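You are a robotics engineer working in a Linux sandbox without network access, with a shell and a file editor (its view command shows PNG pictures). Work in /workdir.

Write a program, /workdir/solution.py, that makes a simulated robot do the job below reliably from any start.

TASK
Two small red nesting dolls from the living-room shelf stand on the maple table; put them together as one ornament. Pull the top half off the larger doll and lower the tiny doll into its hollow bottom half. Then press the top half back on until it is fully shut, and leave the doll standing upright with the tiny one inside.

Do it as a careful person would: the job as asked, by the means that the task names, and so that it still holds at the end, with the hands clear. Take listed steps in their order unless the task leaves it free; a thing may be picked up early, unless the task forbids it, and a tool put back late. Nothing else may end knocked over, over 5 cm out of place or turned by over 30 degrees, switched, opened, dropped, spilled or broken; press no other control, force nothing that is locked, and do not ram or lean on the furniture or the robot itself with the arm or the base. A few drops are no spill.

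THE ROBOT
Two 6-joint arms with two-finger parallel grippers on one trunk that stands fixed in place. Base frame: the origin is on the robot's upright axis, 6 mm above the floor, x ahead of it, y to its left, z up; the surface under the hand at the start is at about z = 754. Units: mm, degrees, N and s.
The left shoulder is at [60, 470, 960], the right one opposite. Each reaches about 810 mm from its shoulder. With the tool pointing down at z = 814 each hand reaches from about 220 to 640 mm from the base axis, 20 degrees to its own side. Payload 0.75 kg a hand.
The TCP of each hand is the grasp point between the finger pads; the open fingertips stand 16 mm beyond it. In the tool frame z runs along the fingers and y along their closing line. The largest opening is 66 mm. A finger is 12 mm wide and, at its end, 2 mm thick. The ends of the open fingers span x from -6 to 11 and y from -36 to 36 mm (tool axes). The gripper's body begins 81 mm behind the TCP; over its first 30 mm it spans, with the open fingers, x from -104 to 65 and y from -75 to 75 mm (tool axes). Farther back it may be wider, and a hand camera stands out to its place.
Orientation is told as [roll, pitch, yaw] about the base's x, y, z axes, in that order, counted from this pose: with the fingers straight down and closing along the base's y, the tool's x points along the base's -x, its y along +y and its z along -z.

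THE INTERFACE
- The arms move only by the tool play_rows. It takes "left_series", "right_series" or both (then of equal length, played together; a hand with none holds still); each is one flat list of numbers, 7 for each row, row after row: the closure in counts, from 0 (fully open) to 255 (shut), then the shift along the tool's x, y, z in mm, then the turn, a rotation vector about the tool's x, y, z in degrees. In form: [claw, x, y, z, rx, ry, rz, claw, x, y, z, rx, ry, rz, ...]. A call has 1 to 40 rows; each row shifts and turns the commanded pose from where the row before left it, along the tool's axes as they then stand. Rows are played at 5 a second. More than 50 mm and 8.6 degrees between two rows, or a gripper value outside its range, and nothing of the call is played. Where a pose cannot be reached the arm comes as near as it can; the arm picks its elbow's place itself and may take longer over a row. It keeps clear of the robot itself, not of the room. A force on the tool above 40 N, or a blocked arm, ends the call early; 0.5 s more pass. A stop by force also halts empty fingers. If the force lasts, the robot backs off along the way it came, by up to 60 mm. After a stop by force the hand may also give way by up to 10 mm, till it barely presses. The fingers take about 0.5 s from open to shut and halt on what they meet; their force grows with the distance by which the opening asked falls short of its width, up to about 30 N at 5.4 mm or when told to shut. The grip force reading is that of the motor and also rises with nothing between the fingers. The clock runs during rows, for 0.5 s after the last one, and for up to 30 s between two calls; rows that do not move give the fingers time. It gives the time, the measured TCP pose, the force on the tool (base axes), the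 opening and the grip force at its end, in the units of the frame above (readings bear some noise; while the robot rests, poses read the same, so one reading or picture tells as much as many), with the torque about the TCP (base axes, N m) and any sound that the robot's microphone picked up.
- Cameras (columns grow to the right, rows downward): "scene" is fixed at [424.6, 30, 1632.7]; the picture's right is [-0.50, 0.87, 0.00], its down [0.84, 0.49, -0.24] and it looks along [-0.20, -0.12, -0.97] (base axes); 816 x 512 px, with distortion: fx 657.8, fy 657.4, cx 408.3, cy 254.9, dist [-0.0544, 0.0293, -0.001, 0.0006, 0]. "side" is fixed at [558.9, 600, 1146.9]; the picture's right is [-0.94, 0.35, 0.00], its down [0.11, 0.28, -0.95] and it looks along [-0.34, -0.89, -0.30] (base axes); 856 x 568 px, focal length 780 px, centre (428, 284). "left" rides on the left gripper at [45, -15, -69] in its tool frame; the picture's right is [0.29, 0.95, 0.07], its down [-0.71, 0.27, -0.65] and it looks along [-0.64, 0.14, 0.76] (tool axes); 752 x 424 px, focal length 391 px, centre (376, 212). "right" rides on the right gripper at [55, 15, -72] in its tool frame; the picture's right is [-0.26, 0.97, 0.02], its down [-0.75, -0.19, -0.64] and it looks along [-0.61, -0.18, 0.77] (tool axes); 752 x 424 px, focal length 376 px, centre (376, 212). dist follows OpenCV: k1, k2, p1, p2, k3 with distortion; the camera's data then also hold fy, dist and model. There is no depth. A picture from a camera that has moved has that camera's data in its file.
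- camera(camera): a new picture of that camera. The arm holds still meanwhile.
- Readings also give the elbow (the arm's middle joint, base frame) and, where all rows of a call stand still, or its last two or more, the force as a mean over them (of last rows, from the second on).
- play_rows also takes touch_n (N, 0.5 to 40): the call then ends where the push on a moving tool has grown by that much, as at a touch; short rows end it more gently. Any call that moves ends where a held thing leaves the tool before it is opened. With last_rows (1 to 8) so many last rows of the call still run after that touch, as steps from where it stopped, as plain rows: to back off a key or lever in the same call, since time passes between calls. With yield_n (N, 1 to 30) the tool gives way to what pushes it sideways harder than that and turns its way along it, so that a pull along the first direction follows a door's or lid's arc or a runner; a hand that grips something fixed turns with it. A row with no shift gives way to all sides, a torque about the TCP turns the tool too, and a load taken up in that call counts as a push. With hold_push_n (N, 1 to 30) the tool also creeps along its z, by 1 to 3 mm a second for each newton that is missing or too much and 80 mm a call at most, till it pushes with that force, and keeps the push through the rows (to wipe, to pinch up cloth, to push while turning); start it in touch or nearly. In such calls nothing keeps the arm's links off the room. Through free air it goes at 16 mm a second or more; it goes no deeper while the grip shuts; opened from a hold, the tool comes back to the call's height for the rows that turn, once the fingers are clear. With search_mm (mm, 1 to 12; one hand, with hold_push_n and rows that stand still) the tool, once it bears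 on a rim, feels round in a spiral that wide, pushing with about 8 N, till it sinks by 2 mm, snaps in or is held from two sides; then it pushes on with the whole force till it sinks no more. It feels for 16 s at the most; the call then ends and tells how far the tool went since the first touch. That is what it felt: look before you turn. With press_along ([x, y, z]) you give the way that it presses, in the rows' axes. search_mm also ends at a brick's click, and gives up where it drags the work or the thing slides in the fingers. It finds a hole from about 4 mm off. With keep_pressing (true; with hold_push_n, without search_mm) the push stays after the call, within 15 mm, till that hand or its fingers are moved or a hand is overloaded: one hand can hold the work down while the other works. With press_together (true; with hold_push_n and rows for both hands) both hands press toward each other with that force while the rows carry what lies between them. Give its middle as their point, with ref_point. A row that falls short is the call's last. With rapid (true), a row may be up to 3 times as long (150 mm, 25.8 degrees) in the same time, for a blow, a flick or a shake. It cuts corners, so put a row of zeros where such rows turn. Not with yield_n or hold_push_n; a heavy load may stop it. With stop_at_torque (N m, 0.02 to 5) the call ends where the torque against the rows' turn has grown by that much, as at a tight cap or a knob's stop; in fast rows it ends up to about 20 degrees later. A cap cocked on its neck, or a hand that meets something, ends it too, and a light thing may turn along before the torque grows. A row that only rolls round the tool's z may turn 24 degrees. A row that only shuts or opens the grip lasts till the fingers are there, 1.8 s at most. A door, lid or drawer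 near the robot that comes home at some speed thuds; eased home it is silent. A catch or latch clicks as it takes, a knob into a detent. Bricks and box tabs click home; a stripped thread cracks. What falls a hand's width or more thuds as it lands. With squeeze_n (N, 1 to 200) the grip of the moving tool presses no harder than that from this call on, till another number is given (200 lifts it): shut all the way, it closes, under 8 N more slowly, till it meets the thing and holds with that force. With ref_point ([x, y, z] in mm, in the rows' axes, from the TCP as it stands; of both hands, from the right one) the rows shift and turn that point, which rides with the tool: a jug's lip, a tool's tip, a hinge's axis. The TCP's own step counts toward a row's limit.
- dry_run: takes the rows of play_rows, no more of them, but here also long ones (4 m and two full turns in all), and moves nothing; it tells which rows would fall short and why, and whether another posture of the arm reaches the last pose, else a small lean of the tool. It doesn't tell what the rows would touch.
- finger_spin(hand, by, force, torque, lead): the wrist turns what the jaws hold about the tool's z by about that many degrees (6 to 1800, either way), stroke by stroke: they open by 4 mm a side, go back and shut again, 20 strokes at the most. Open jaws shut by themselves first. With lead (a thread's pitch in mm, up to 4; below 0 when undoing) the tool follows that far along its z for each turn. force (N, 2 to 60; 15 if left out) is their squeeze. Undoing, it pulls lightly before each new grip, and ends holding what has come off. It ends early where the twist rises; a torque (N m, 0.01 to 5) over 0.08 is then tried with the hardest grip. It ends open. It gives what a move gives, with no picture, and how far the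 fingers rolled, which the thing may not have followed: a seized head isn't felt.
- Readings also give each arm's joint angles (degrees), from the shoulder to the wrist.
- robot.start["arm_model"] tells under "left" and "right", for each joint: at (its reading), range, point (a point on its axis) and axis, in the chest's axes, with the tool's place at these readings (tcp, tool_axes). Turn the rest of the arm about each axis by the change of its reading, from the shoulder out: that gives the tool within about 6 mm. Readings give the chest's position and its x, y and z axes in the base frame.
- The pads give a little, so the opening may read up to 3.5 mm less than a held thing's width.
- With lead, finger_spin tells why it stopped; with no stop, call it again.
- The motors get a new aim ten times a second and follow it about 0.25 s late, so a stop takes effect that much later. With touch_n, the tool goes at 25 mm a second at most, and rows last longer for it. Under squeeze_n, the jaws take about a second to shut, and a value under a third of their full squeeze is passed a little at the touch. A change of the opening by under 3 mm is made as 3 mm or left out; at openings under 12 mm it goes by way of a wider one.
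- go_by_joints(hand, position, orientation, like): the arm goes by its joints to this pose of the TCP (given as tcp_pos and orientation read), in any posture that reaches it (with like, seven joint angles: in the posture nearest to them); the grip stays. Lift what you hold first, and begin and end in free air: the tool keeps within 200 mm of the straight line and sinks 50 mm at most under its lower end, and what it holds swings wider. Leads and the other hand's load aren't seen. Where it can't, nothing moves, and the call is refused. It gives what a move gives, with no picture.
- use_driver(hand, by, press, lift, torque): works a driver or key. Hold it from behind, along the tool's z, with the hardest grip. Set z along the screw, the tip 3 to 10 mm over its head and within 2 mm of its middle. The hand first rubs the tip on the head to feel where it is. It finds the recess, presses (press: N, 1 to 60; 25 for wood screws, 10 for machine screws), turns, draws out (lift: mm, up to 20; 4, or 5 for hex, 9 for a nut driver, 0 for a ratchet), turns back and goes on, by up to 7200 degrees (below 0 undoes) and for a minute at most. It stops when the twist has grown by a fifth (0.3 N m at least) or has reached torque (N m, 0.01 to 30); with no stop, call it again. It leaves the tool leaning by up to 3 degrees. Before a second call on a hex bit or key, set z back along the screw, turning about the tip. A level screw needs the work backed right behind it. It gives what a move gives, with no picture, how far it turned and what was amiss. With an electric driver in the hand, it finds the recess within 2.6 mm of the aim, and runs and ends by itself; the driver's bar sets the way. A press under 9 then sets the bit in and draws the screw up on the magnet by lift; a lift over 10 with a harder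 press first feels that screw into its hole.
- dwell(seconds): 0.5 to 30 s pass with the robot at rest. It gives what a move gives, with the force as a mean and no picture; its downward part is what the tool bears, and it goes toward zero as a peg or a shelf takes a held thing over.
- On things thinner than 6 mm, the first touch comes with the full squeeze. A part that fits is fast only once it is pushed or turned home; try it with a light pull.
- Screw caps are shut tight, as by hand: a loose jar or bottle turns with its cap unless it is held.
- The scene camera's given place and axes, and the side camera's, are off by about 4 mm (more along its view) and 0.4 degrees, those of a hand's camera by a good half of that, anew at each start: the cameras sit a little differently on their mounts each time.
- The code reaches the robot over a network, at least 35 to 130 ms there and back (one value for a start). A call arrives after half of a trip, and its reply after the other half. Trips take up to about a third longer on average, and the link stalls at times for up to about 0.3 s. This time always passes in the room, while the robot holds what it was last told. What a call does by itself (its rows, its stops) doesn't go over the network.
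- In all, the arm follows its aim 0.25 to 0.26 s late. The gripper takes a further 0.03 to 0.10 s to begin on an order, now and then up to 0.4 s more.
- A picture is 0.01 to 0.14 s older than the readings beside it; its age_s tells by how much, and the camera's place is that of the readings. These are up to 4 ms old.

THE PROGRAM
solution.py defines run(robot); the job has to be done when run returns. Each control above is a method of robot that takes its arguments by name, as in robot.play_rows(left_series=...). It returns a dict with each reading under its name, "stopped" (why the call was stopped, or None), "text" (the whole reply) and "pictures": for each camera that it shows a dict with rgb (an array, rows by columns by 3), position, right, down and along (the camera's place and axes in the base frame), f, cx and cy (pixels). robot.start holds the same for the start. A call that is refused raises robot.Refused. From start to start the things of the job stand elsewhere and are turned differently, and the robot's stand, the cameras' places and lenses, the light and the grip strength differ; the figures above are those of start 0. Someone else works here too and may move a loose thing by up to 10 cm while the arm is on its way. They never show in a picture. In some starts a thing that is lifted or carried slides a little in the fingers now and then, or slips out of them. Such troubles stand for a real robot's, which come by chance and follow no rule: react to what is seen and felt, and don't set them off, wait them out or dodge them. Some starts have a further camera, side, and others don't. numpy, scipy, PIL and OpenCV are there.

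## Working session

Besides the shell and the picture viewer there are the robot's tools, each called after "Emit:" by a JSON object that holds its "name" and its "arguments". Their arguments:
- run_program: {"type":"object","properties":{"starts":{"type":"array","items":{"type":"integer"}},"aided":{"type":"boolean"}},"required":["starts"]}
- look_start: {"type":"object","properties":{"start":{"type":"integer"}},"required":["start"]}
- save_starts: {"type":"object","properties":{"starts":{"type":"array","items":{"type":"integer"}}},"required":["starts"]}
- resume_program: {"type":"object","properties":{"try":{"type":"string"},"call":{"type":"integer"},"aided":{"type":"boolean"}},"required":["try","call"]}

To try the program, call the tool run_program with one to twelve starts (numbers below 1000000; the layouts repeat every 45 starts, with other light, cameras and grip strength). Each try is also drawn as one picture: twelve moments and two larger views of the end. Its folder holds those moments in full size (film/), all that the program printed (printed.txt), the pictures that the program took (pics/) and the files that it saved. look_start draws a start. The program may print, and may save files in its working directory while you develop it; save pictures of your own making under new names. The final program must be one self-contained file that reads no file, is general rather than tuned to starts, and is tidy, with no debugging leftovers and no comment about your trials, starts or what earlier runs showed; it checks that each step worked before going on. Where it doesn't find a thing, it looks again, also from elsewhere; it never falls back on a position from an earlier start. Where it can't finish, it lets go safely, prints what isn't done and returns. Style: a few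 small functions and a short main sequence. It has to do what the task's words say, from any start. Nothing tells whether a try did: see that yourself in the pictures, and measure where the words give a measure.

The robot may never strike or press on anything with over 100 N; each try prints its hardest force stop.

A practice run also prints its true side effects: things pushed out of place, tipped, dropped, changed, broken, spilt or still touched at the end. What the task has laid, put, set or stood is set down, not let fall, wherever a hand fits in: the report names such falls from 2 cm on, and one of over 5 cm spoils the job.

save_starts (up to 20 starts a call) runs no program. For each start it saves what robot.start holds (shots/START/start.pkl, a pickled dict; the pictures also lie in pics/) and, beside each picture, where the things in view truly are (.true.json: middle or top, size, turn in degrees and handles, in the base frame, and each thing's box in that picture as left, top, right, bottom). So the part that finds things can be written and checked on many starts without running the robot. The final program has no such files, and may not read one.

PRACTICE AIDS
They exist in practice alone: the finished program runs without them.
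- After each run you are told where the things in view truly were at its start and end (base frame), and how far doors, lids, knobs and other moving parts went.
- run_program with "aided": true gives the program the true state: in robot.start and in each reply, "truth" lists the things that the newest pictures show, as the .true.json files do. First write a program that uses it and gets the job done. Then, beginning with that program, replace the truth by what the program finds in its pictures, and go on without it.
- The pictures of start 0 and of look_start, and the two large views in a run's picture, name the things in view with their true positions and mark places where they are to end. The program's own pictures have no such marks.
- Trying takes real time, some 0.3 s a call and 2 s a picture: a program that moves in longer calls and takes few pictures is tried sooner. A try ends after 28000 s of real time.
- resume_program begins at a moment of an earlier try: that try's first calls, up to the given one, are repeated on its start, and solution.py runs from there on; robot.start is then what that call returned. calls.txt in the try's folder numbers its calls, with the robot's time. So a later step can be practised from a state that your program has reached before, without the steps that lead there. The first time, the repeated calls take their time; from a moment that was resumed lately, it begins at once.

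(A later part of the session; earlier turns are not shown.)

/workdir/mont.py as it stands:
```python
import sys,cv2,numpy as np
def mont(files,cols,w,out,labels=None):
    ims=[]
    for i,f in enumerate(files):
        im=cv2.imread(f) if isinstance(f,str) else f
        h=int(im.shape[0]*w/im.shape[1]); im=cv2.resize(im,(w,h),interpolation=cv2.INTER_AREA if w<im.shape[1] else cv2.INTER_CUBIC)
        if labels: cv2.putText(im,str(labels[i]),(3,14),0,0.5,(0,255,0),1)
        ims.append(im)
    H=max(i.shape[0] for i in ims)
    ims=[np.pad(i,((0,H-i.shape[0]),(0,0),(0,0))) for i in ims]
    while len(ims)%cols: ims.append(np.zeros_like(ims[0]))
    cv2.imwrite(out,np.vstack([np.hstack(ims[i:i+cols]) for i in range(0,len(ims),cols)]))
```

```bash
cd /workdir && cat src/4_plan.py src/dbg.py; cat mk.sh L ed.py
```

```text
# ---------------------------------------------------------------- planning

WORKER_PITCH, HOLDER_PITCH = 44, 36
BODY_FRONT = 255  # the least x for the gripper's body near the table
HEADINGS = range(-120, 121, 5)
# Discs (distance behind the fingertips, radius) that cover a hand, and the worker's low parts.
WHOLE_HAND = np.array([(0, 26), (30, 42), (75, 72), (115, 60)])
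LOW_PARTS = np.array([(0, 22), (25, 26), (60, 14), (100, 18)])
NOTHING = np.zeros((0, 3))
# Where the two arms' reaches overlap.
MEETING_PLACES = list(product((400, 450, 500), (-80, -40, 0, 40, 80)))

Plan = namedtuple("Plan", "cost worker holder place heading holder_heading")


def footprint(place, heading, shape):
    return np.c_[place[:2] - shape[:, :1] * turn("z", heading)[:2, 0], shape[:, 1]]


def disc(place, radius):
    return NOTHING if place is None else np.array([[*place[:2], radius]])


def crowding(a, b):
    """A cost that grows as two sets of discs come closer than 20 mm."""
    gap = (norm(a[:, None, :2] - b[:, :2], axis=2) - a[:, 2:] - b[:, 2]).min(initial=20)
    return (2 - gap / 10) ** 2


def strain_at(arm, p, R):
    """A cost that grows as a pose nears the arm's limits or the robot's body."""
    far, q = norm(p - HAND * R[:, 2] - arm.shoulder), abs(arm.ik(p, R))
    excess = np.maximum(0, [(far - 560) / 18, (far - 590) / 3, (280 - far) / 15, (25 - q[4]) / 10,
                            (q[4] - 85) / 5, (q[3] - 120) / 10, (q[5] - 150) / 5,
                            (BODY_FRONT - (p - 110 * R[:, 2])[0]) / 8])
    return excess @ excess


def strain(arm, place, heading, pitch):
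    """The cost of a grip at a place; it grows where such a grip has failed."""
    R = attitude(heading, pitch)
    failed = sum(norm(place - where) < 25 and abs(heading - how) < 12 for where, how in arm.failures)
    return strain_at(arm, place + 20 * UP - R @ TIP, R) + (heading / 100) ** 2 + 2 * failed


def easiest_heading(worker, place, things, holder_hand, liked=None):
    """Cost and heading of the worker's best grip at a place, among things and the other hand."""
    return min((strain(worker, place, heading, WORKER_PITCH)
                + crowding(footprint(place, heading, LOW_PARTS), things)
                + crowding(footprint(place, heading, WHOLE_HAND), holder_hand)
                + (0 if liked is None else abs(heading - liked) / 60), heading)
               for heading in HEADINGS)


def plan_at(place, worker, holder, other):
    """The best way for the hands to face each other at a place, their cameras' views crossing."""
    plans = []
    for heading in HEADINGS:
        facing = heading - 150 * worker.side
        if facing in HEADINGS:
            cost = (strain(worker, place, heading, WORKER_PITCH)
                    + strain(holder, place, facing, HOLDER_PITCH)
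                    + crowding(footprint(place, heading, LOW_PARTS), disc(other, 9))
                    + crowding(footprint(place, facing, WHOLE_HAND), disc(other, 12)))
            plans.append((cost, heading, facing))
    cost, heading, facing = min(plans)
    if other is not None:
        cost += easiest_heading(worker, other, disc(place, 17), footprint(place, facing, WHOLE_HAND))[0]
    return Plan(cost, worker, holder, place, heading, facing)


def plan_lying(arms, place, azimuth, things):
    """Cost, arm, roll and pitch of the best grip on a lying part whose head points to that azimuth."""
    options = []
    for arm, roll, pitch in product(arms, (0, 180), range(54, 130, 12)):
        R = attitude(azimuth, pitch) @ turn("z", roll)
        hand = np.c_[place[:2] - np.outer((0, 40), R[:2, 2]), (24, 30)]
        cost = strain_at(arm, place + 25 * UP, R) + crowding(hand, things)
        options.append((cost + (abs(pitch - 126) / 8 if roll == 0 and pitch > 110 else 8), arm, roll, pitch))
    return cheapest(options)


def make_plan(arms, doll, other, meeting_places):
    """Who does what, and where: at the doll's own place, unless that is cramped or out of reach."""
    plans = []
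    for place in [doll] + [np.r_[xy, doll[2]] for xy in meeting_places]:
        for worker, holder in (arms, arms[::-1]):
            fetch = easiest_heading(worker, doll, disc(other, 11), NOTHING)[0]
            detour = 0 if place is doll else 6 + fetch + norm(place - doll) / 100
            if all(detour < plan.cost for plan in plans):
                plan = plan_at(place, worker, holder, other)
                plans.append(plan._replace(cost=plan.cost + detour))
    return cheapest(plans)


def plan_in_turn(arms, cup, other):
    """Who does what where the worker takes the other part before the holder comes to the cup."""
    plans = [plan_at(cup, worker, holder, None) for worker, holder in (arms, arms[::-1])]
    fetches = [easiest_heading(plan.worker, other, disc(cup, 17), NOTHING)[0] for plan in plans]
    return cheapest(plan._replace(cost=plan.cost + fetch) for plan, fetch in zip(plans, fetches))



# ======== development logging only
import pickle as _pk, traceback as _tb
np.set_printoptions(precision=1, suppress=True, linewidth=200, floatmode='fixed')
_LOG = []; _print = print; _TXT = []
def print(*a, end='\n'):
    s = ' '.join(map(str, a)) + end; _TXT.append(s)
def _truth(t):
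    return ' '.join('%s%s/%d' % (x['name'][:3], [int(c) for c in x['centre']], x.get('tilt', -1)) for x in t or [] if 'doll' in x['name'])
def _wrap(cls, name, fn):
    old = getattr(cls, name); setattr(cls, name, lambda s, *a, **k: fn(old, s, *a, **k))
def _play(old, s, poses, **k):
    try: old(s, poses, **k)
    finally:
        r = s.reading
        print('      .', s.name[0], r['time_s'], s.pos, 'lead', s.ik(*s.aim, s.joints) - s.joints, 'w', s.width, 'F', np.array(r[s.name + '_force']).round().astype(int))
def _call(old, s, c, **k):
    r = old(s, c, **k)
    if r.get('heard'): print('  HEARD', r['heard'], r['time_s'])
    return r
_wrap(Link, 'call', _call)
def _view(old, s, picture, shift=0):
    old(s, picture, shift); s.log = dict(pic=picture, shift=shift, hide=[], fits=[], n=len(_LOG), truth=_TR[0]); _LOG.append(s.log)
    print('      . pic', s.log['n'], _truth(_TR[0]))
def _hide(old, s, c): s.log['hide'].append(c); old(s, c)
def _fit(old, s, part, size, p, R, doubt, *a):
    f = old(s, part, size, p, R, doubt, *a); s.log['fits'].append((tuple(part), size, p, R, doubt, tuple(f)))
    print('      . fit', part.name, '%.2f' % f.score, f.p, 'moved', f.p - p, 'tilt', rotvec(f.R)[:2], 'H %.1f' % size); return f
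def _stage(name):
    def fn(old, s, *a, **k):
        print(' >', name, *[x.name if hasattr(x, 'name') else np.round(x, 1) for x in a if not isinstance(x, (Fit, list))]); r = old(s, *a, **k)
        if name == 'take': print('   took H %.1f w %.1f' % (s.size, a[0].width), 'bias', a[0].bias)
        return r
    return fn
_TR = [None]; DBG = []
_mp = make_plan
def make_plan(*a):
    p = _mp(*a); print(' plan %.1f' % p.cost, p.worker.name, p.place, p.heading, p.holder_heading); return p
_wrap(Arm, 'play', _play); _wrap(View, '__init__', _view); _wrap(View, 'hide', _hide); _wrap(View, 'fit', _fit)
for _n in 'take pull set_down hover carry finish press seat find right recover bring stand_up'.split():
    if hasattr(Job, _n): _wrap(Job, _n, _stage(_n))
class _Robot:
    def __init__(s, r): s._r = r
    def __getattr__(s, k): return getattr(s._r, k)
    def camera(s, **k):
        r = s._r.camera(**k); _TR[0] = r.get('truth'); return r
_run = run
def run(robot):
    try: _run(_Robot(robot))
    except Exception: print(_tb.format_exc())
    T = ''.join(_TXT); open('log.txt', 'w').write(T); _pk.dump(_LOG, open('log.pkl', 'wb'))
    _print('\n'.join(l for l in T.split('\n') if l and (l[0] != ' ' or l.startswith('  HEARD') or l.startswith('  File'))).replace('  HEARD ', '').replace('; the commanded pose is now the measured one', '').replace('\n', '; ')[-420:])
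#!/bin/bash
# mk.sh: development build; mk.sh final: the tidy file alone
cd /workdir
if [ "$1" = final ]; then cat src/[1-5]_*.py | grep -v '# DEBUG' > solution.py; else cat src/[1-5]_*.py $1 src/dbg.py > solution.py; fi
python3 -m py_compile solution.py && wc -l solution.py
#!/bin/bash
# L run.start [from-pattern] : short log
r=${1%.*}; s=${1#*.}; f=/workdir/runs/$(printf %03d $r)_start$s/log.txt
if [ -n "$2" ]; then sed -n "/$2/,\$p" $f; else cat $f; fi | if [ -n "$3" ]; then head -$3 | sed 's/lead \[[^]]*\]//'; else grep -v '^      \.'; fi | sed 's/  */ /g; s/\[ /[/g; s/, /,/g' | cut -c1-190
def sub(f,a,b):
    f='/workdir/src/'+{1:'1_head',2:'2_vis',3:'3_arm',4:'4_plan',5:'5_job',6:'dbg'}[f]+'.py'
    s=open(f).read(); assert s.count(a)==1,(f,a,s.count(a)); open(f,'w').write(s.replace(a,b))
def swap(f,name,new):
    """replace a whole def"""
    import re
    f='/workdir/src/'+{1:'1_head',2:'2_vis',3:'3_arm',4:'4_plan',5:'5_job',6:'dbg'}[f]+'.py'
    L=open(f).read().split('\n'); I=[i for i,l in enumerate(L) if re.match(r' *def %s\(' % name,l)]; assert len(I)==1,(name,I)
    i=I[0]; ind=len(L[i])-len(L[i].lstrip()); j=i+1
    while j<len(L) and (not L[j].strip() or len(L[j])-len(L[j].lstrip())>ind): j+=1
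    while not L[j-1].strip(): j-=1
    L[i:j+(not new)]=new.strip('\n').split('\n') if new else []; open(f,'w').write('\n'.join(L))
```

```bash
cd /workdir && ./L 40.8 | head -120
```

```text
 > find tiny doll larger doll
 survey [298 -124 17] [437 -33 27] [517 -429 12] [996 398 33] tin [297 -124] lar [436 -32]
 plan 1.8 right [436.8 -32.9 760.0] 75 -75
 > take right larger doll [436.8 -32.9 760.0] 75
 caliper right 32.4 H 57.8
 caliper right 32.6 H 58.2
 light larger doll -0.8
 took H 58.2 w 31.2 bias [5.3 5.4 -5.8]
 > take left larger doll [436.8 -32.9 760.0] -75
 HEARD pop 79.5
 light larger doll 1.8
 took H 58.2 w 31.9 bias [-2.4 9.1 -11.0]
 H [0.5 -0.2 1.5] [1 -2] 0.53 0.42 W [1.3 3.6 -8.5] [0 2] 0.75 0.40 = [-0.1 -2.8 -2.1] sec[439,-27,769]/3 sma[306,-121,773]/0 top[441,-27,798]/1
 > pull
 H [1.4 0.5 17.0] [0 -2] 0.45 0.53 W [1.7 0.3 15.9] [-1 -2] 0.85 0.72 = [1.5 -0.3 16.5] sec[439,-27,769]/2 sma[306,-121,773]/0 top[442,-26,812]/1
 survey [298 -125 16] [996 398 33] tin [298 -124]
 > set_down [358.9 -77.9 760.0] 75
 > carry [364.2 -72.5 754.2] 75 48
 > find tiny doll
 survey [346 -73 25] [298 -125 17] [996 398 33] top [345 -72] tin [298 -124]
 > take right tiny doll [298.0 -124.8 760.0] 85
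 light tiny doll -1.7
 took H 58.2 w 19.0 bias [14.9 4.8 -2.5]
 > bring 17
 > carry [455.6 -73.8 753.6] 75 43.2
 H [8.4 -48.6 9.2] [-1 3] 0.71 0.56 W [7.4 -49.7 9.0] [0 3] 0.82 0.87 = [8.0 -48.5 8.8] sec[439,-27,769]/2 sma[449,-74,808]/6 top[359,-70,770]/0
 > hover 8 1.5
 H [-2.2 4.0 17.3] [1 2] 0.72 0.56 W [4.4 13.9 9.2] [0 3] 0.84 0.16 = [-1.7 2.5 17.4] sec[439,-27,769]/2 sma[440,-24,816]/3 top[359,-70,770]/0
 H [-2.0 1.3 6.4] [1 -1] 0.68 0.58 W [1.7 5.5 3.4] [2 2] 0.78 0.32 = [-1.7 0.5 6.5] sec[439,-27,769]/2 sma[439,-27,805]/1 top[359,-70,770]/0
 H [-0.4 0.9 8.5] [0 -3] 0.66 0.56 W [2.6 3.9 5.8] [0 0] 0.79 0.27 = [-0.3 0.5 8.5] sec[439,-27,769]/2 sma[440,-27,807]/1 top[359,-70,770]/0
 sink room 15.4 short -0.9
 > find top half
 survey [346 -73 24] top [346 -72]
 > take right top half [346.1 -72.6 760.0] 75
 light top half -1.6
 took H 58.2 w 30.4 bias [20.4 2.2 -3.3]
 > bring 21
 > carry [455.9 -73.4 753.2] 75 47.2
 H [14.9 -44.6 18.9] [2 2] 0.38 0.28 W [14.8 -49.0 13.5] [3 4] 0.89 0.60 = [14.8 -49.0 13.6] sec[438,-27,770]/5 sma[438,-26,778]/5 top[453,-71,813]/2
 > hover 19 2.5
 H [-1.3 6.4 27.0] [-2 3] 0.45 0.44 W [-7.9 0.8 20.5] [-2 2] 0.82 0.28 = [-0.7 4.6 27.2] sec[438,-27,770]/5 sma[438,-26,778]/5 top[437,-21,821]/3
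 H [-3.3 1.9 15.7] [0 1] 0.50 0.40 W [-1.6 -1.0 13.7] [2 2] 0.72 0.61 = [-2.0 -2.1 15.3] sec[438,-27,770]/5 sma[438,-26,778]/5 top[436,-27,811]/1
 H [3.1 -4.1 22.2] [-1 1] 0.42 0.41 W [0.7 -0.8 17.0] [2 2] 0.78 0.63 = [1.0 -0.7 19.3] sec[438,-27,770]/5 sma[438,-26,778]/5 top[438,-26,814]/1
 > hover 5.6 0.8
 H [-0.9 3.5 19.0] [1 1] 0.45 0.40 W [0.8 -0.8 17.0] [2 2] 0.81 0.63 = [0.6 -1.2 18.6] sec[438,-27,770]/5 sma[438,-26,778]/5 top[438,-26,814]/1
 H [-2.5 6.0 4.8] [3 1] 0.48 0.44 W [-3.5 -3.1 4.8] [2 2] 0.80 0.33 = [-0.8 1.5 5.0] sec[438,-27,770]/5 sma[438,-26,778]/5 top[438,-25,800]/1
 H [-1.6 4.3 6.0] [1 0] 0.50 0.40 W [-2.7 -4.6 5.6] [1 1] 0.80 0.39 = [-0.6 0.0 5.1] sec[438,-27,770]/5 sma[438,-26,778]/5 top[438,-26,802]/0
 > press
 H [-0.1 -1.6 1.5] [0 -1] 0.50 0.44 W [-3.2 -5.4 5.0] [-3 0] 0.78 0.40 = [-0.8 0.2 2.0] sec[438,-27,770]/2 sma[437,-25,778]/2 top[438,-27,799]/1
 H [-0.1 -1.8 1.2] [-1 -1] 0.47 0.43 W [-3.1 -5.9 4.5] [-2 0] 0.78 0.43 = [-0.7 -0.1 1.6] sec[438,-27,770]/2 sma[437,-25,778]/2 top[438,-27,798]/1
 H [-0.0 -2.4 0.6] [0 -2] 0.44 0.48 W [-1.8 -3.0 -4.3] [-2 -1] 0.76 0.29 = [-0.6 -1.0 0.6] sec[437,-27,769]/2 sma[436,-26,778]/2 top[437,-28,798]/1
 crack 0.38
 HEARD snap 221.2
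neither hand sees the top half at the bottom half
 > recover
 > take right top half [436.8 -32.9 786.2] 75
stopped in row 4 (right hand): the force on the tool passed its limit at 40 N (the readings are from after the stop) (hand on the other arm); the commanded pose is now the measured one
 > recover
 > take right top half [436.8 -32.9 786.2] 75
the right hand cannot get to [467.0 -10.0 801.0]
 > recover
 > take right top half [436.8 -32.9 786.2] 75
stopped in row 4 (right hand): the force on the tool passed its limit at 40 N (the readings are from after the stop) (hand on the other arm); the commanded pose is now the measured one
 > recover
 > take right top half [436.8 -32.9 786.2] 75
the right hand cannot get to [484.0 5.0 801.0]
 > recover
 > take right top half [436.8 -32.9 786.2] 75
stopped in row 4 (right hand): the force on the tool passed its limit at 40 N (the readings are from after the stop) (hand on the other arm); the commanded pose is now the measured one
not done
```

```bash
cd /workdir && cat ev.py; cat ov.py; cat sc.py; ls runs | tail -8; ls runs/040_start8; python3 ev.py 40
```

```text
# ev.py run[.start] : when things tipped or jumped while not held, and the troubles
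import sys,re,glob,numpy as np
for spec in sys.argv[1:]:
    r,_,s=spec.partition('.')
    for f in sorted(glob.glob('/workdir/runs/%03d_start%s/log.txt'%(int(r),s or '*'))):
        print('==',f.split('/')[3]);last={};st=[];pic=0
        for l in open(f):
            if l.startswith(' >'): st.append(re.sub(r' +',' ',l[3:].strip())[:44])
            m=re.match(r' +\. pic (\d+)(.*)',l)
            if m:
                for n,x,y,z,t in re.findall(r'(\w{3})\[(-?\d+), (-?\d+), (-?\d+)\]/(\d+)',m[2]):
                    v=np.int_([x,y,z,t]);o=last.get(n,v);last[n]=v
                    if abs(v[3]-o[3])>9 or (np.hypot(*(v-o)[:2])>12 and not any(k.startswith(('carry','hover')) for k in st)): print('  pic',m[1],n,o,'->',v,'|',' ; '.join(st[-2:]))
                st=st[-1:]
            elif l[0] not in ' T\nD': print('  !',l.strip()[:90])
for f in ('1_head','2_vis'): exec(open('/workdir/src/%s.py'%f).read())
from mont import mont
import glob,sys,pickle
def draw(m,v,fits,half=None):
    im=cv2.resize(m['pic']['rgb'][...,::-1].copy(),None,fx=2,fy=2,interpolation=cv2.INTER_CUBIC);U=[]
    for part,H,f in fits:
        P,N,line=outline(v.eye,Part(*part),H,f[1],f[2]);e,J,seen=v.edges(P,N,line,3);U.append(v.project(P))
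        for u,x,s in zip(U[-1],e,seen): cv2.circle(im,tuple(map(int,np.clip(np.round(u*2+.5),-9999,9999))),1,(255,0,0) if not s else (0,255,0) if abs(x)<1.1 else (0,0,255),-1)
    if U and min(f[2][0] for f in fits)>.3 or len(U)>1: U=np.vstack(U)*2;c=(U.min(0)+U.max(0))/2;r=half or int(np.clip(np.ptp(U,axis=0).max()*.6,80,520))
    else: c=np.array([752,424]);r=520
    return cv2.warpAffine(im,np.float64([[1,0,r-c[0]//1],[0,1,r-c[1]//1]]),(2*r,2*r))[::-1,::-1].copy()
def hv(m):
    v=View(m['pic'],m['shift'])
    for c in m['hide']: v.hide(c)
    return v
def pics(run):
    a,_,b=run.partition('.');return pickle.load(open(sorted(glob.glob('/workdir/runs/%s_start%s/log.pkl'%(a.zfill(3),b or '*')))[-1],'rb'))
if __name__=='__main__':
    ims=[];L=[]
    for spec in sys.argv[1:]:
        run,_,sel=spec.partition('@');M=list(enumerate(pics(run)))
        if sel: M=[M[i] for i in eval('np.r_[%s]'%sel) if i<len(M)]
        for i,m in M:
            F=m['fits'];ims.append(draw(m,hv(m),[(f[0],f[1],f[5]) for f in F]));L.append('%s %d %s'%(run,i,' '.join('%.2f'%f[5][0] for f in F)))
    c=min(len(ims),4 if len(ims)<=8 else 6 if len(ims)<=24 else 8);mont(ims,c,min(500,1560//c),'pics/m.png',L)
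# sc.py run.start@i,j : whole pictures from a run's log
from ov import *
ims=[];L=[]
for spec in sys.argv[1:]:
    run,_,sel=spec.partition('@');M=pics(run)
    for i in eval('np.r_[%s]'%sel):
        m=M[i];im=m['pic']['rgb'][...,::-1].copy();v=hv(m)
        for f in m['fits']:
            for u in v.project(outline(v.eye,Part(*f[0]),f[1],*f[5][1:])[0]): cv2.circle(im,tuple(map(int,np.clip(u,-9999,9999))),0,(0,255,0),-1)
        if not m['hide']:
            for p,d in v.heads(790): cv2.circle(im,tuple(map(int,v.project(p)[0])),22,(0,255,0),1)
        ims.append(im[::-1,::-1].copy() if m['hide'] else im);L.append('%s %d'%(run,i))
c=min(len(ims),2 if len(ims)<=4 else 3);mont(ims,c,min(640,1500//c),'pics/m.png',L)
036_start8
037_start7
038_start8
039_start8
040_start1
040_start21
040_start33
040_start8
calls.txt
film
film.png
log.pkl
log.txt
pics
printed.txt
solution.py
== 040_start1
  ! the right hand has no good hold of the larger doll
  ! done
== 040_start21
  ! done
== 040_start33
  pic 44 sec [493 -85 771   3] -> [495 -84 772  30] | carry [ 504.8 -132.2 753.7] 75 47.8 ; hover 19 2.5
  pic 44 sma [495 -85 780   3] -> [492 -78 779  31] | carry [ 504.8 -132.2 753.7] 75 47.8 ; hover 19 2.5
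  pic 44 top [ 501 -134  808    1] -> [497 -84 813  23] | carry [ 504.8 -132.2 753.7] 75 47.8 ; hover 19 2.5
  ! the top half has slid in the right hand
  pic 50 top [ 572 -690  836   23] -> [ 577 -679  779    0] | find top half ; take right top half [ 576.4 -670.8 760.0] 45
  ! neither hand sees the top half at the bottom half
  ! neither hand sees the top half at the bottom half
  ! neither hand sees the top half at the bottom half
  ! neither hand sees the top half at the bottom half
  ! neither hand sees the top half at the bottom half
  ! not done
== 040_start8
  ! neither hand sees the top half at the bottom half
  pic 72 sec [444 -22 769   2] -> [453 -14 768   0] | take right top half [436.8 -32.9 786.2] 75
  pic 72 top [444 -22 796   2] -> [453 -14 796   0] | take right top half [436.8 -32.9 786.2] 75
  ! stopped in row 4 (right hand): the force on the tool passed its limit at 40 N (the reading
  ! the right hand cannot get to [467.0 -10.0 801.0]
  ! stopped in row 4 (right hand): the force on the tool passed its limit at 40 N (the reading
  ! the right hand cannot get to [484.0   5.0 801.0]
  ! stopped in row 4 (right hand): the force on the tool passed its limit at 40 N (the reading
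  ! not done
```

```bash
cd /workdir && grep -n "pic\|HEARD\|^ >" runs/040_start8/log.txt | sed -n 1,110p | awk '{printf "%s ", substr($0,1,26); if (NR%6==0) print ""}' | sed 's/  */ /g'; python3 ov.py 40.8@14,15,16,17,52,53,56,57
```

```text
1: . pic 0 2: . pic 1 3: > find tiny doll larger 4: . pic 2 sec[439, - 7: > take right larger dol 10: . pic 3 sec[439, 
15: . pic 4 sec[439, 19: . pic 5 sec[439, 30: . pic 6 sec[439, 35: . pic 7 sec[438, 39: . pic 8 sec[438, 44: . pic 9 sec[438, 
50: . pic 10 sec[438, 53: . pic 11 sec[438, 59: > take left larger dol 62: . pic 12 sec[438, 78: . pic 13 sec[438, 83: . pic 14 sec[439, 
87: . pic 15 sec[439, 90: . pic 16 sec[439, 92: HEARD pop 79.5 97: . pic 17 sec[439, 99: . pic 18 sec[439, 102: . pic 19 sec[439 
103: . pic 20 sec[439 109: > pull 112: . pic 21 sec[439 113: . pic 22 sec[439 119: . pic 23 sec[439 121: > set_down [358.9 -77 
122: > carry [364.2 -72.5 125: . pic 24 sec[439 134: > find tiny doll 135: . pic 25 sec[439 137: > take right tiny dol 140: . pic 26 sec[439 
144: . pic 27 sec[439 148: . pic 28 sec[439 154: . pic 29 sec[439 160: > bring 17 161: > carry [455.6 -73.8 164: . pic 30 sec[439 
165: . pic 31 sec[439 173: > hover 8 1.5 174: . pic 32 sec[439 175: . pic 33 sec[439 185: . pic 34 sec[439 186: . pic 35 sec[439 
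196: . pic 36 sec[439 197: . pic 37 sec[439 207: . pic 38 sec[439 211: . pic 39 sec[438 213: > find top half 214: . pic 40 sec[438 
216: > take right top half 219: . pic 41 sec[438 223: . pic 42 sec[438 227: . pic 43 sec[438 232: . pic 44 sec[438 238: > bring 21 
239: > carry [455.9 -73.4 242: . pic 45 sec[438 243: . pic 46 sec[438 251: > hover 19 2.5 252: . pic 47 sec[438 253: . pic 48 sec[438 
260: . pic 49 sec[438 261: . pic 50 sec[438 268: . pic 51 sec[438 269: . pic 52 sec[438 275: > hover 5.6 0.8 276: . pic 53 sec[438 
277: . pic 54 sec[438 293: . pic 55 sec[438 294: . pic 56 sec[438 310: . pic 57 sec[438 311: . pic 58 sec[438 318: > press 
320: . pic 59 sec[438 321: . pic 60 sec[438 328: . pic 61 sec[438 329: . pic 62 sec[438 336: . pic 63 sec[437 337: . pic 64 sec[437 
343: . pic 65 sec[437 347: HEARD snap 221.2 349: . pic 66 sec[436 350: . pic 67 sec[436 356: > recover 357: . pic 68 sec[436 
365: > take right top half 368: . pic 69 sec[438 385: . pic 70 sec[438 397: . pic 71 sec[444 409: . pic 72 sec[453 413: > recover 
414: . pic 73 sec[461 422: > take right top half 425: . pic 74 sec[460 430: . pic 75 sec[460 442: . pic 76 sec[463 455: > recover 
456: . pic 77 sec[464 464: > take right top half 467: . pic 78 sec[457 472: . pic 79 sec[457 484: . pic 80 sec[464 496: . pic 81 sec[472 
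500: > recover 501: . pic 82 sec[478 
```

View /workdir/pics/m.png

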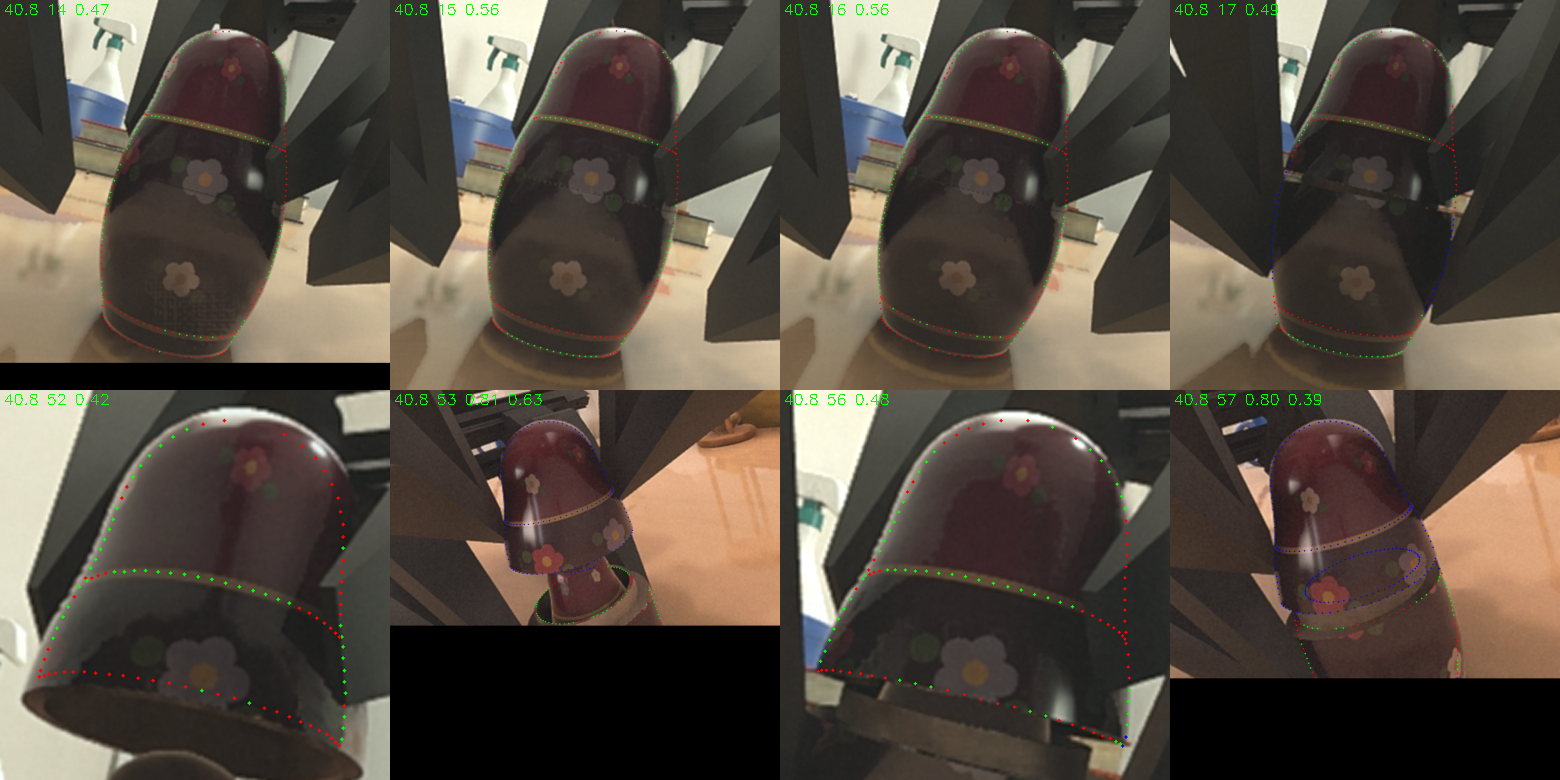

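```bash
cd /workdir && for f in runs/03[5-9]_*/log.txt runs/040*/log.txt; do echo -n "$(echo $f | cut -d/ -f2): "; grep -h "light larger\|took H\|HEARD pop\|> pull" $f | head -6 | sed 's/bias.*//; s/light larger doll/L/; s/took//' | tr -s ' \n' ' '; echo; done; python3 sc.py 40.8@17,18,19,20
```

```text
035_start0:  H 59.6 w 31.9 H 59.6 w 32.2 > pull HEARD pop 67.0 H 59.6 w 19.8 H 59.6 w 31.9 
035_start1: 
035_start39:  H 56.6 w 29.7 HEARD pop 80.6 H 56.6 w 31.2 > pull H 56.6 w 19.2 H 56.6 w 30.0 
035_start4:  H 52.3 w 28.5 HEARD pop 72.5 H 52.3 w 28.9 > pull H 52.3 w 16.7 H 52.3 w 27.7 
035_start7: 
035_start8:  H 58.4 w 31.0 H 58.4 w 31.9 > pull HEARD pop 74.0 H 58.4 w 19.0 H 58.4 w 31.0 
036_start0:  L -1.3 H 58.7 w 31.3 L -0.7 H 58.7 w 32.2 > pull HEARD pop 70.8 
036_start1:  L -0.8 H 51.0 w 27.2 L 0.0 HEARD pop 92.4 H 51.0 w 28.3 > pull 
036_start33:  L -0.6 H 57.5 w 31.1 L 0.0 H 57.5 w 31.9 > pull HEARD pop 117.3 
036_start7:  L -0.8 H 51.2 w 27.4 L 0.0 HEARD pop 87.4 H 51.2 w 27.8 > pull 
036_start8:  L -0.7 H 57.3 w 31.0 L 0.4 H 57.3 w 32.2 > pull 
037_start7: 
038_start8: 
039_start8: 
040_start1:  L -1.4 H 51.2 w 26.3 L 2.2 L -0.6 H 51.2 w 27.4 L 1.9 
040_start21:  HEARD pop 34.9 L -0.9 H 60.1 w 32.0 L 0.7 HEARD pop 111.7 H 60.1 w 32.0 
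040_start33:  L -0.8 H 59.4 w 31.9 HEARD pop 102.5 L -0.5 H 59.4 w 32.2 > pull 
040_start8:  L -0.8 H 58.2 w 31.2 HEARD pop 79.5 L 1.8 H 58.2 w 31.9 > pull 
```

View /workdir/pics/m.png

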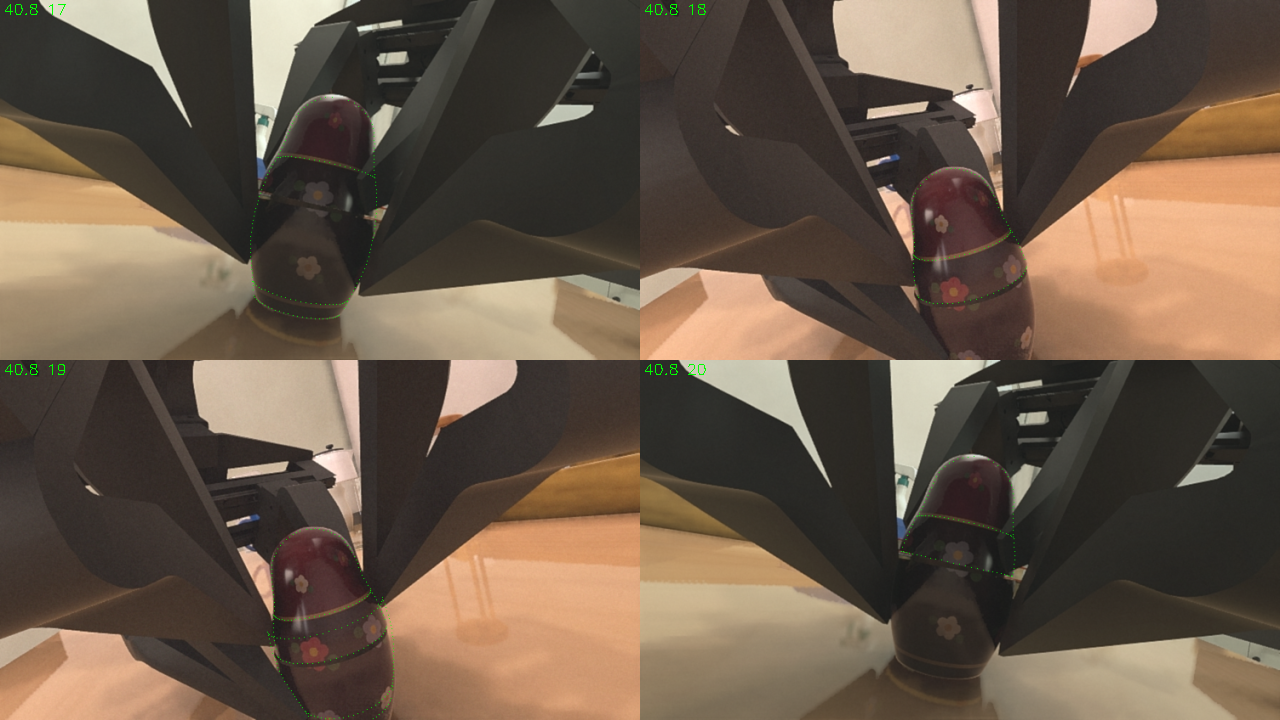

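```bash
cd /workdir && ./L 40.21 'take right' 75 | cut -c1-150; grep -l "HEARD" runs/0[23]*/log.txt runs/040*/log.txt | while read f; do awk -v f=$f '/took H/{exit} /HEARD/{print f, $0}' $f; done
```

```text
 > take right larger doll [528.6 -728.6 760.0] 0
 . r 2.4 [378.2 -428.0 1038.7] w 66.1 F [0 0 0]
 . r 6.9 [445.1 -722.8 849.1] w 66.1 F [-11 9 3]
 . pic 3 sec[524,-723,777]/0 sma[461,-798,781]/0 top[524,-723,805]/0
 . fit larger doll 0.82 [510.0 -721.4 770.1] moved [-18.7 7.2 10.1] tilt [-2.4 0.0] H 55.0
 . r 8.8 [445.6 -724.2 849.9] w 49.0 F [-11 10 1]
 . r 11.1 [480.2 -722.0 835.7] w 49.0 F [2 -4 5]
 . r 12.2 [476.9 -722.0 838.1] w 49.0 F [12 -8 -7]
 . r 13.2 [475.5 -720.1 830.2] w 49.0 F [3 -4 5]
 . pic 4 sec[524,-723,777]/0 sma[461,-798,781]/0 top[524,-723,805]/0
 . fit larger doll 0.84 [510.5 -721.1 767.8] moved [0.6 0.3 -2.4] tilt [-2.8 0.3] H 55.0
 . r 17.2 [505.5 -720.2 800.5] w 49.0 F [4 -3 4]
 . pic 5 sec[524,-723,777]/0 sma[461,-798,781]/0 top[524,-723,805]/0
 . fit larger doll 0.85 [510.8 -718.5 762.2] moved [0.3 2.6 -5.6] tilt [-2.9 1.6] H 55.0
 . r 19.1 [507.9 -716.1 789.5] w 49.0 F [-12 6 8]
 . r 20.2 [506.3 -715.5 789.1] w 49.0 F [-1 2 -2]
 . r 21.2 [508.1 -717.6 790.8] w 49.0 F [-4 3 -1]
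 . r 22.2 [507.5 -717.2 790.5] w 49.0 F [4 -2 -3]
 . pic 6 sec[524,-723,777]/0 sma[461,-798,781]/0 top[524,-723,805]/0
 . fit larger doll 0.83 [510.6 -718.1 761.8] moved [-0.2 0.4 -0.3] tilt [-2.8 1.7] H 55.0
 . r 25.1 [507.7 -716.9 790.8] w 32.8 F [9 -4 0]
 caliper right 32.8 H 58.5
 . r 26.3 [507.3 -716.2 790.0] w 50.8 F [7 -4 -3]
 . pic 7 sec[524,-721,777]/0 sma[461,-798,781]/0 top[524,-721,805]/0
 . fit larger doll 0.82 [517.7 -717.0 759.4] moved [7.0 1.1 -2.5] tilt [-2.8 1.7] H 58.5
 . r 27.9 [507.3 -716.2 790.0] w 50.8 F [7 -4 -4]
 . r 29.0 [514.1 -713.9 787.9] w 50.8 F [-11 7 7]
 . r 30.0 [514.5 -714.5 788.3] w 50.8 F [-5 4 -4]
 . r 31.1 [514.1 -714.1 787.9] w 50.8 F [-6 5 -3]
 . r 32.1 [514.4 -715.5 788.4] w 50.8 F [-5 5 0]
 . pic 8 sec[524,-721,777]/0 sma[461,-798,781]/0 top[524,-721,805]/0
 . fit larger doll 0.78 [517.7 -717.5 759.8] moved [0.1 -0.4 0.5] tilt [-2.8 1.8] H 58.5
 HEARD pop 34.9
 . r 34.9 [515.6 -717.1 790.1] w 33.7 F [-5 2 0]
 caliper right 33.7 H 60.1
 HEARD snap 36.1
 . r 36.1 [515.8 -717.5 790.3] w 51.7 F [-1 -2 -2]
 . pic 9 sec[525,-722,777]/0 sma[461,-798,781]/0 top[525,-722,805]/0
 . fit larger doll 0.82 [521.0 -718.3 758.6] moved [3.3 -0.8 -1.2] tilt [-2.7 1.5] H 60.1
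 . r 37.7 [515.8 -717.5 790.3] w 51.7 F [-1 0 -2]
 . r 38.7 [517.0 -715.9 788.7] w 51.7 F [-6 3 -3]
 . r 39.8 [517.0 -716.0 787.7] w 51.7 F [-6 2 -2]
 . r 40.9 [516.9 -717.6 788.5] w 51.7 F [-5 4 -1]
 . r 41.9 [517.7 -717.0 788.6] w 51.7 F [4 -2 4]
 . pic 10 sec[525,-722,777]/0 sma[461,-798,781]/0 top[525,-722,805]/0
 . fit larger doll 0.79 [521.0 -718.1 758.2] moved [-0.0 0.2 -0.4] tilt [-2.6 1.5] H 60.1
 . r 44.7 [516.9 -717.1 787.3] w 33.7 F [3 -1 5]
 caliper right 33.7 H 60.1
 . r 45.8 [517.0 -716.9 787.5] w 51.7 F [6 -2 4]
 . pic 11 sec[525,-722,777]/0 sma[461,-798,781]/0 top[525,-722,805]/0
 . fit larger doll 0.80 [521.1 -718.1 758.3] moved [0.1 -0.0 0.1] tilt [-2.6 1.6] H 60.1
 . r 47.3 [517.0 -716.9 787.5] w 51.7 F [4 -2 4]
 . r 48.8 [519.9 -716.7 809.7] w 51.7 F [9 -7 -11]
 . r 49.9 [519.0 -716.4 806.9] w 51.7 F [7 -6 -3]
 . r 51.1 [518.2 -715.8 805.8] w 51.7 F [5 -5 -5]
 . pic 12 sec[525,-722,777]/0 sma[461,-798,781]/0 top[525,-722,805]/0
 . fit larger doll 0.77 [521.4 -719.7 758.5] moved [0.2 -1.5 0.2] tilt [-2.6 1.2] H 60.1
 . r 52.5 [517.9 -717.2 804.5] w 51.7 F [-10 8 7]
 . r 53.5 [518.2 -717.3 805.2] w 51.7 F [-4 5 -3]
 . pic 13 sec[525,-722,777]/0 sma[461,-798,781]/0 top[525,-722,805]/0
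 . fit larger doll 0.82 [521.2 -719.4 758.3] moved [-0.2 0.3 -0.2] tilt [-2.7 1.0] H 60.1
 . r 56.3 [518.6 -718.9 806.4] w 32.8 F [-3 0 0]
 light larger doll -0.9
 . r 57.4 [518.5 -719.2 806.3] w 32.0 F [-3 0 0]
 took H 60.1 w 32.0 bias [-7.4 9.2 -1.7]
 > set_down [500.0 -80.0 760.0] 75
 > carry [492.6 -70.8 758.3] 75 58
 . r 59.6 [518.2 -719.2 866.9] w 32.0 F [-2 2 -9]
 . r 67.4 [496.2 -75.9 859.9] w 32.0 F [-15 -11 2]
 . pic 14 sec[499,-75,832]/4 sma[461,-798,781]/0 top[500,-74,860]/4
 . fit larger doll 0.94 [496.1 -75.0 812.1] moved [1.5 -0.1 0.2] tilt [-2.2 2.9] H 60.1
 . held [31.7 0.0 35.8] [-0.3 -0.1] 32.0
 . r 69.8 [495.4 -74.6 813.8] w 32.0 F [4 2 4]
 . r 70.9 [493.4 -74.4 814.4] w 32.0 F [-9 -5 -2]
 . r 72.5 [493.9 -75.0 805.3] w 32.0 F [0 -1 5]
runs/028_start0/log.txt   HEARD pop 24.0
runs/037_start7/log.txt   HEARD snap 263.8
runs/040_start21/log.txt   HEARD pop 34.9
runs/040_start21/log.txt   HEARD snap 36.1
```

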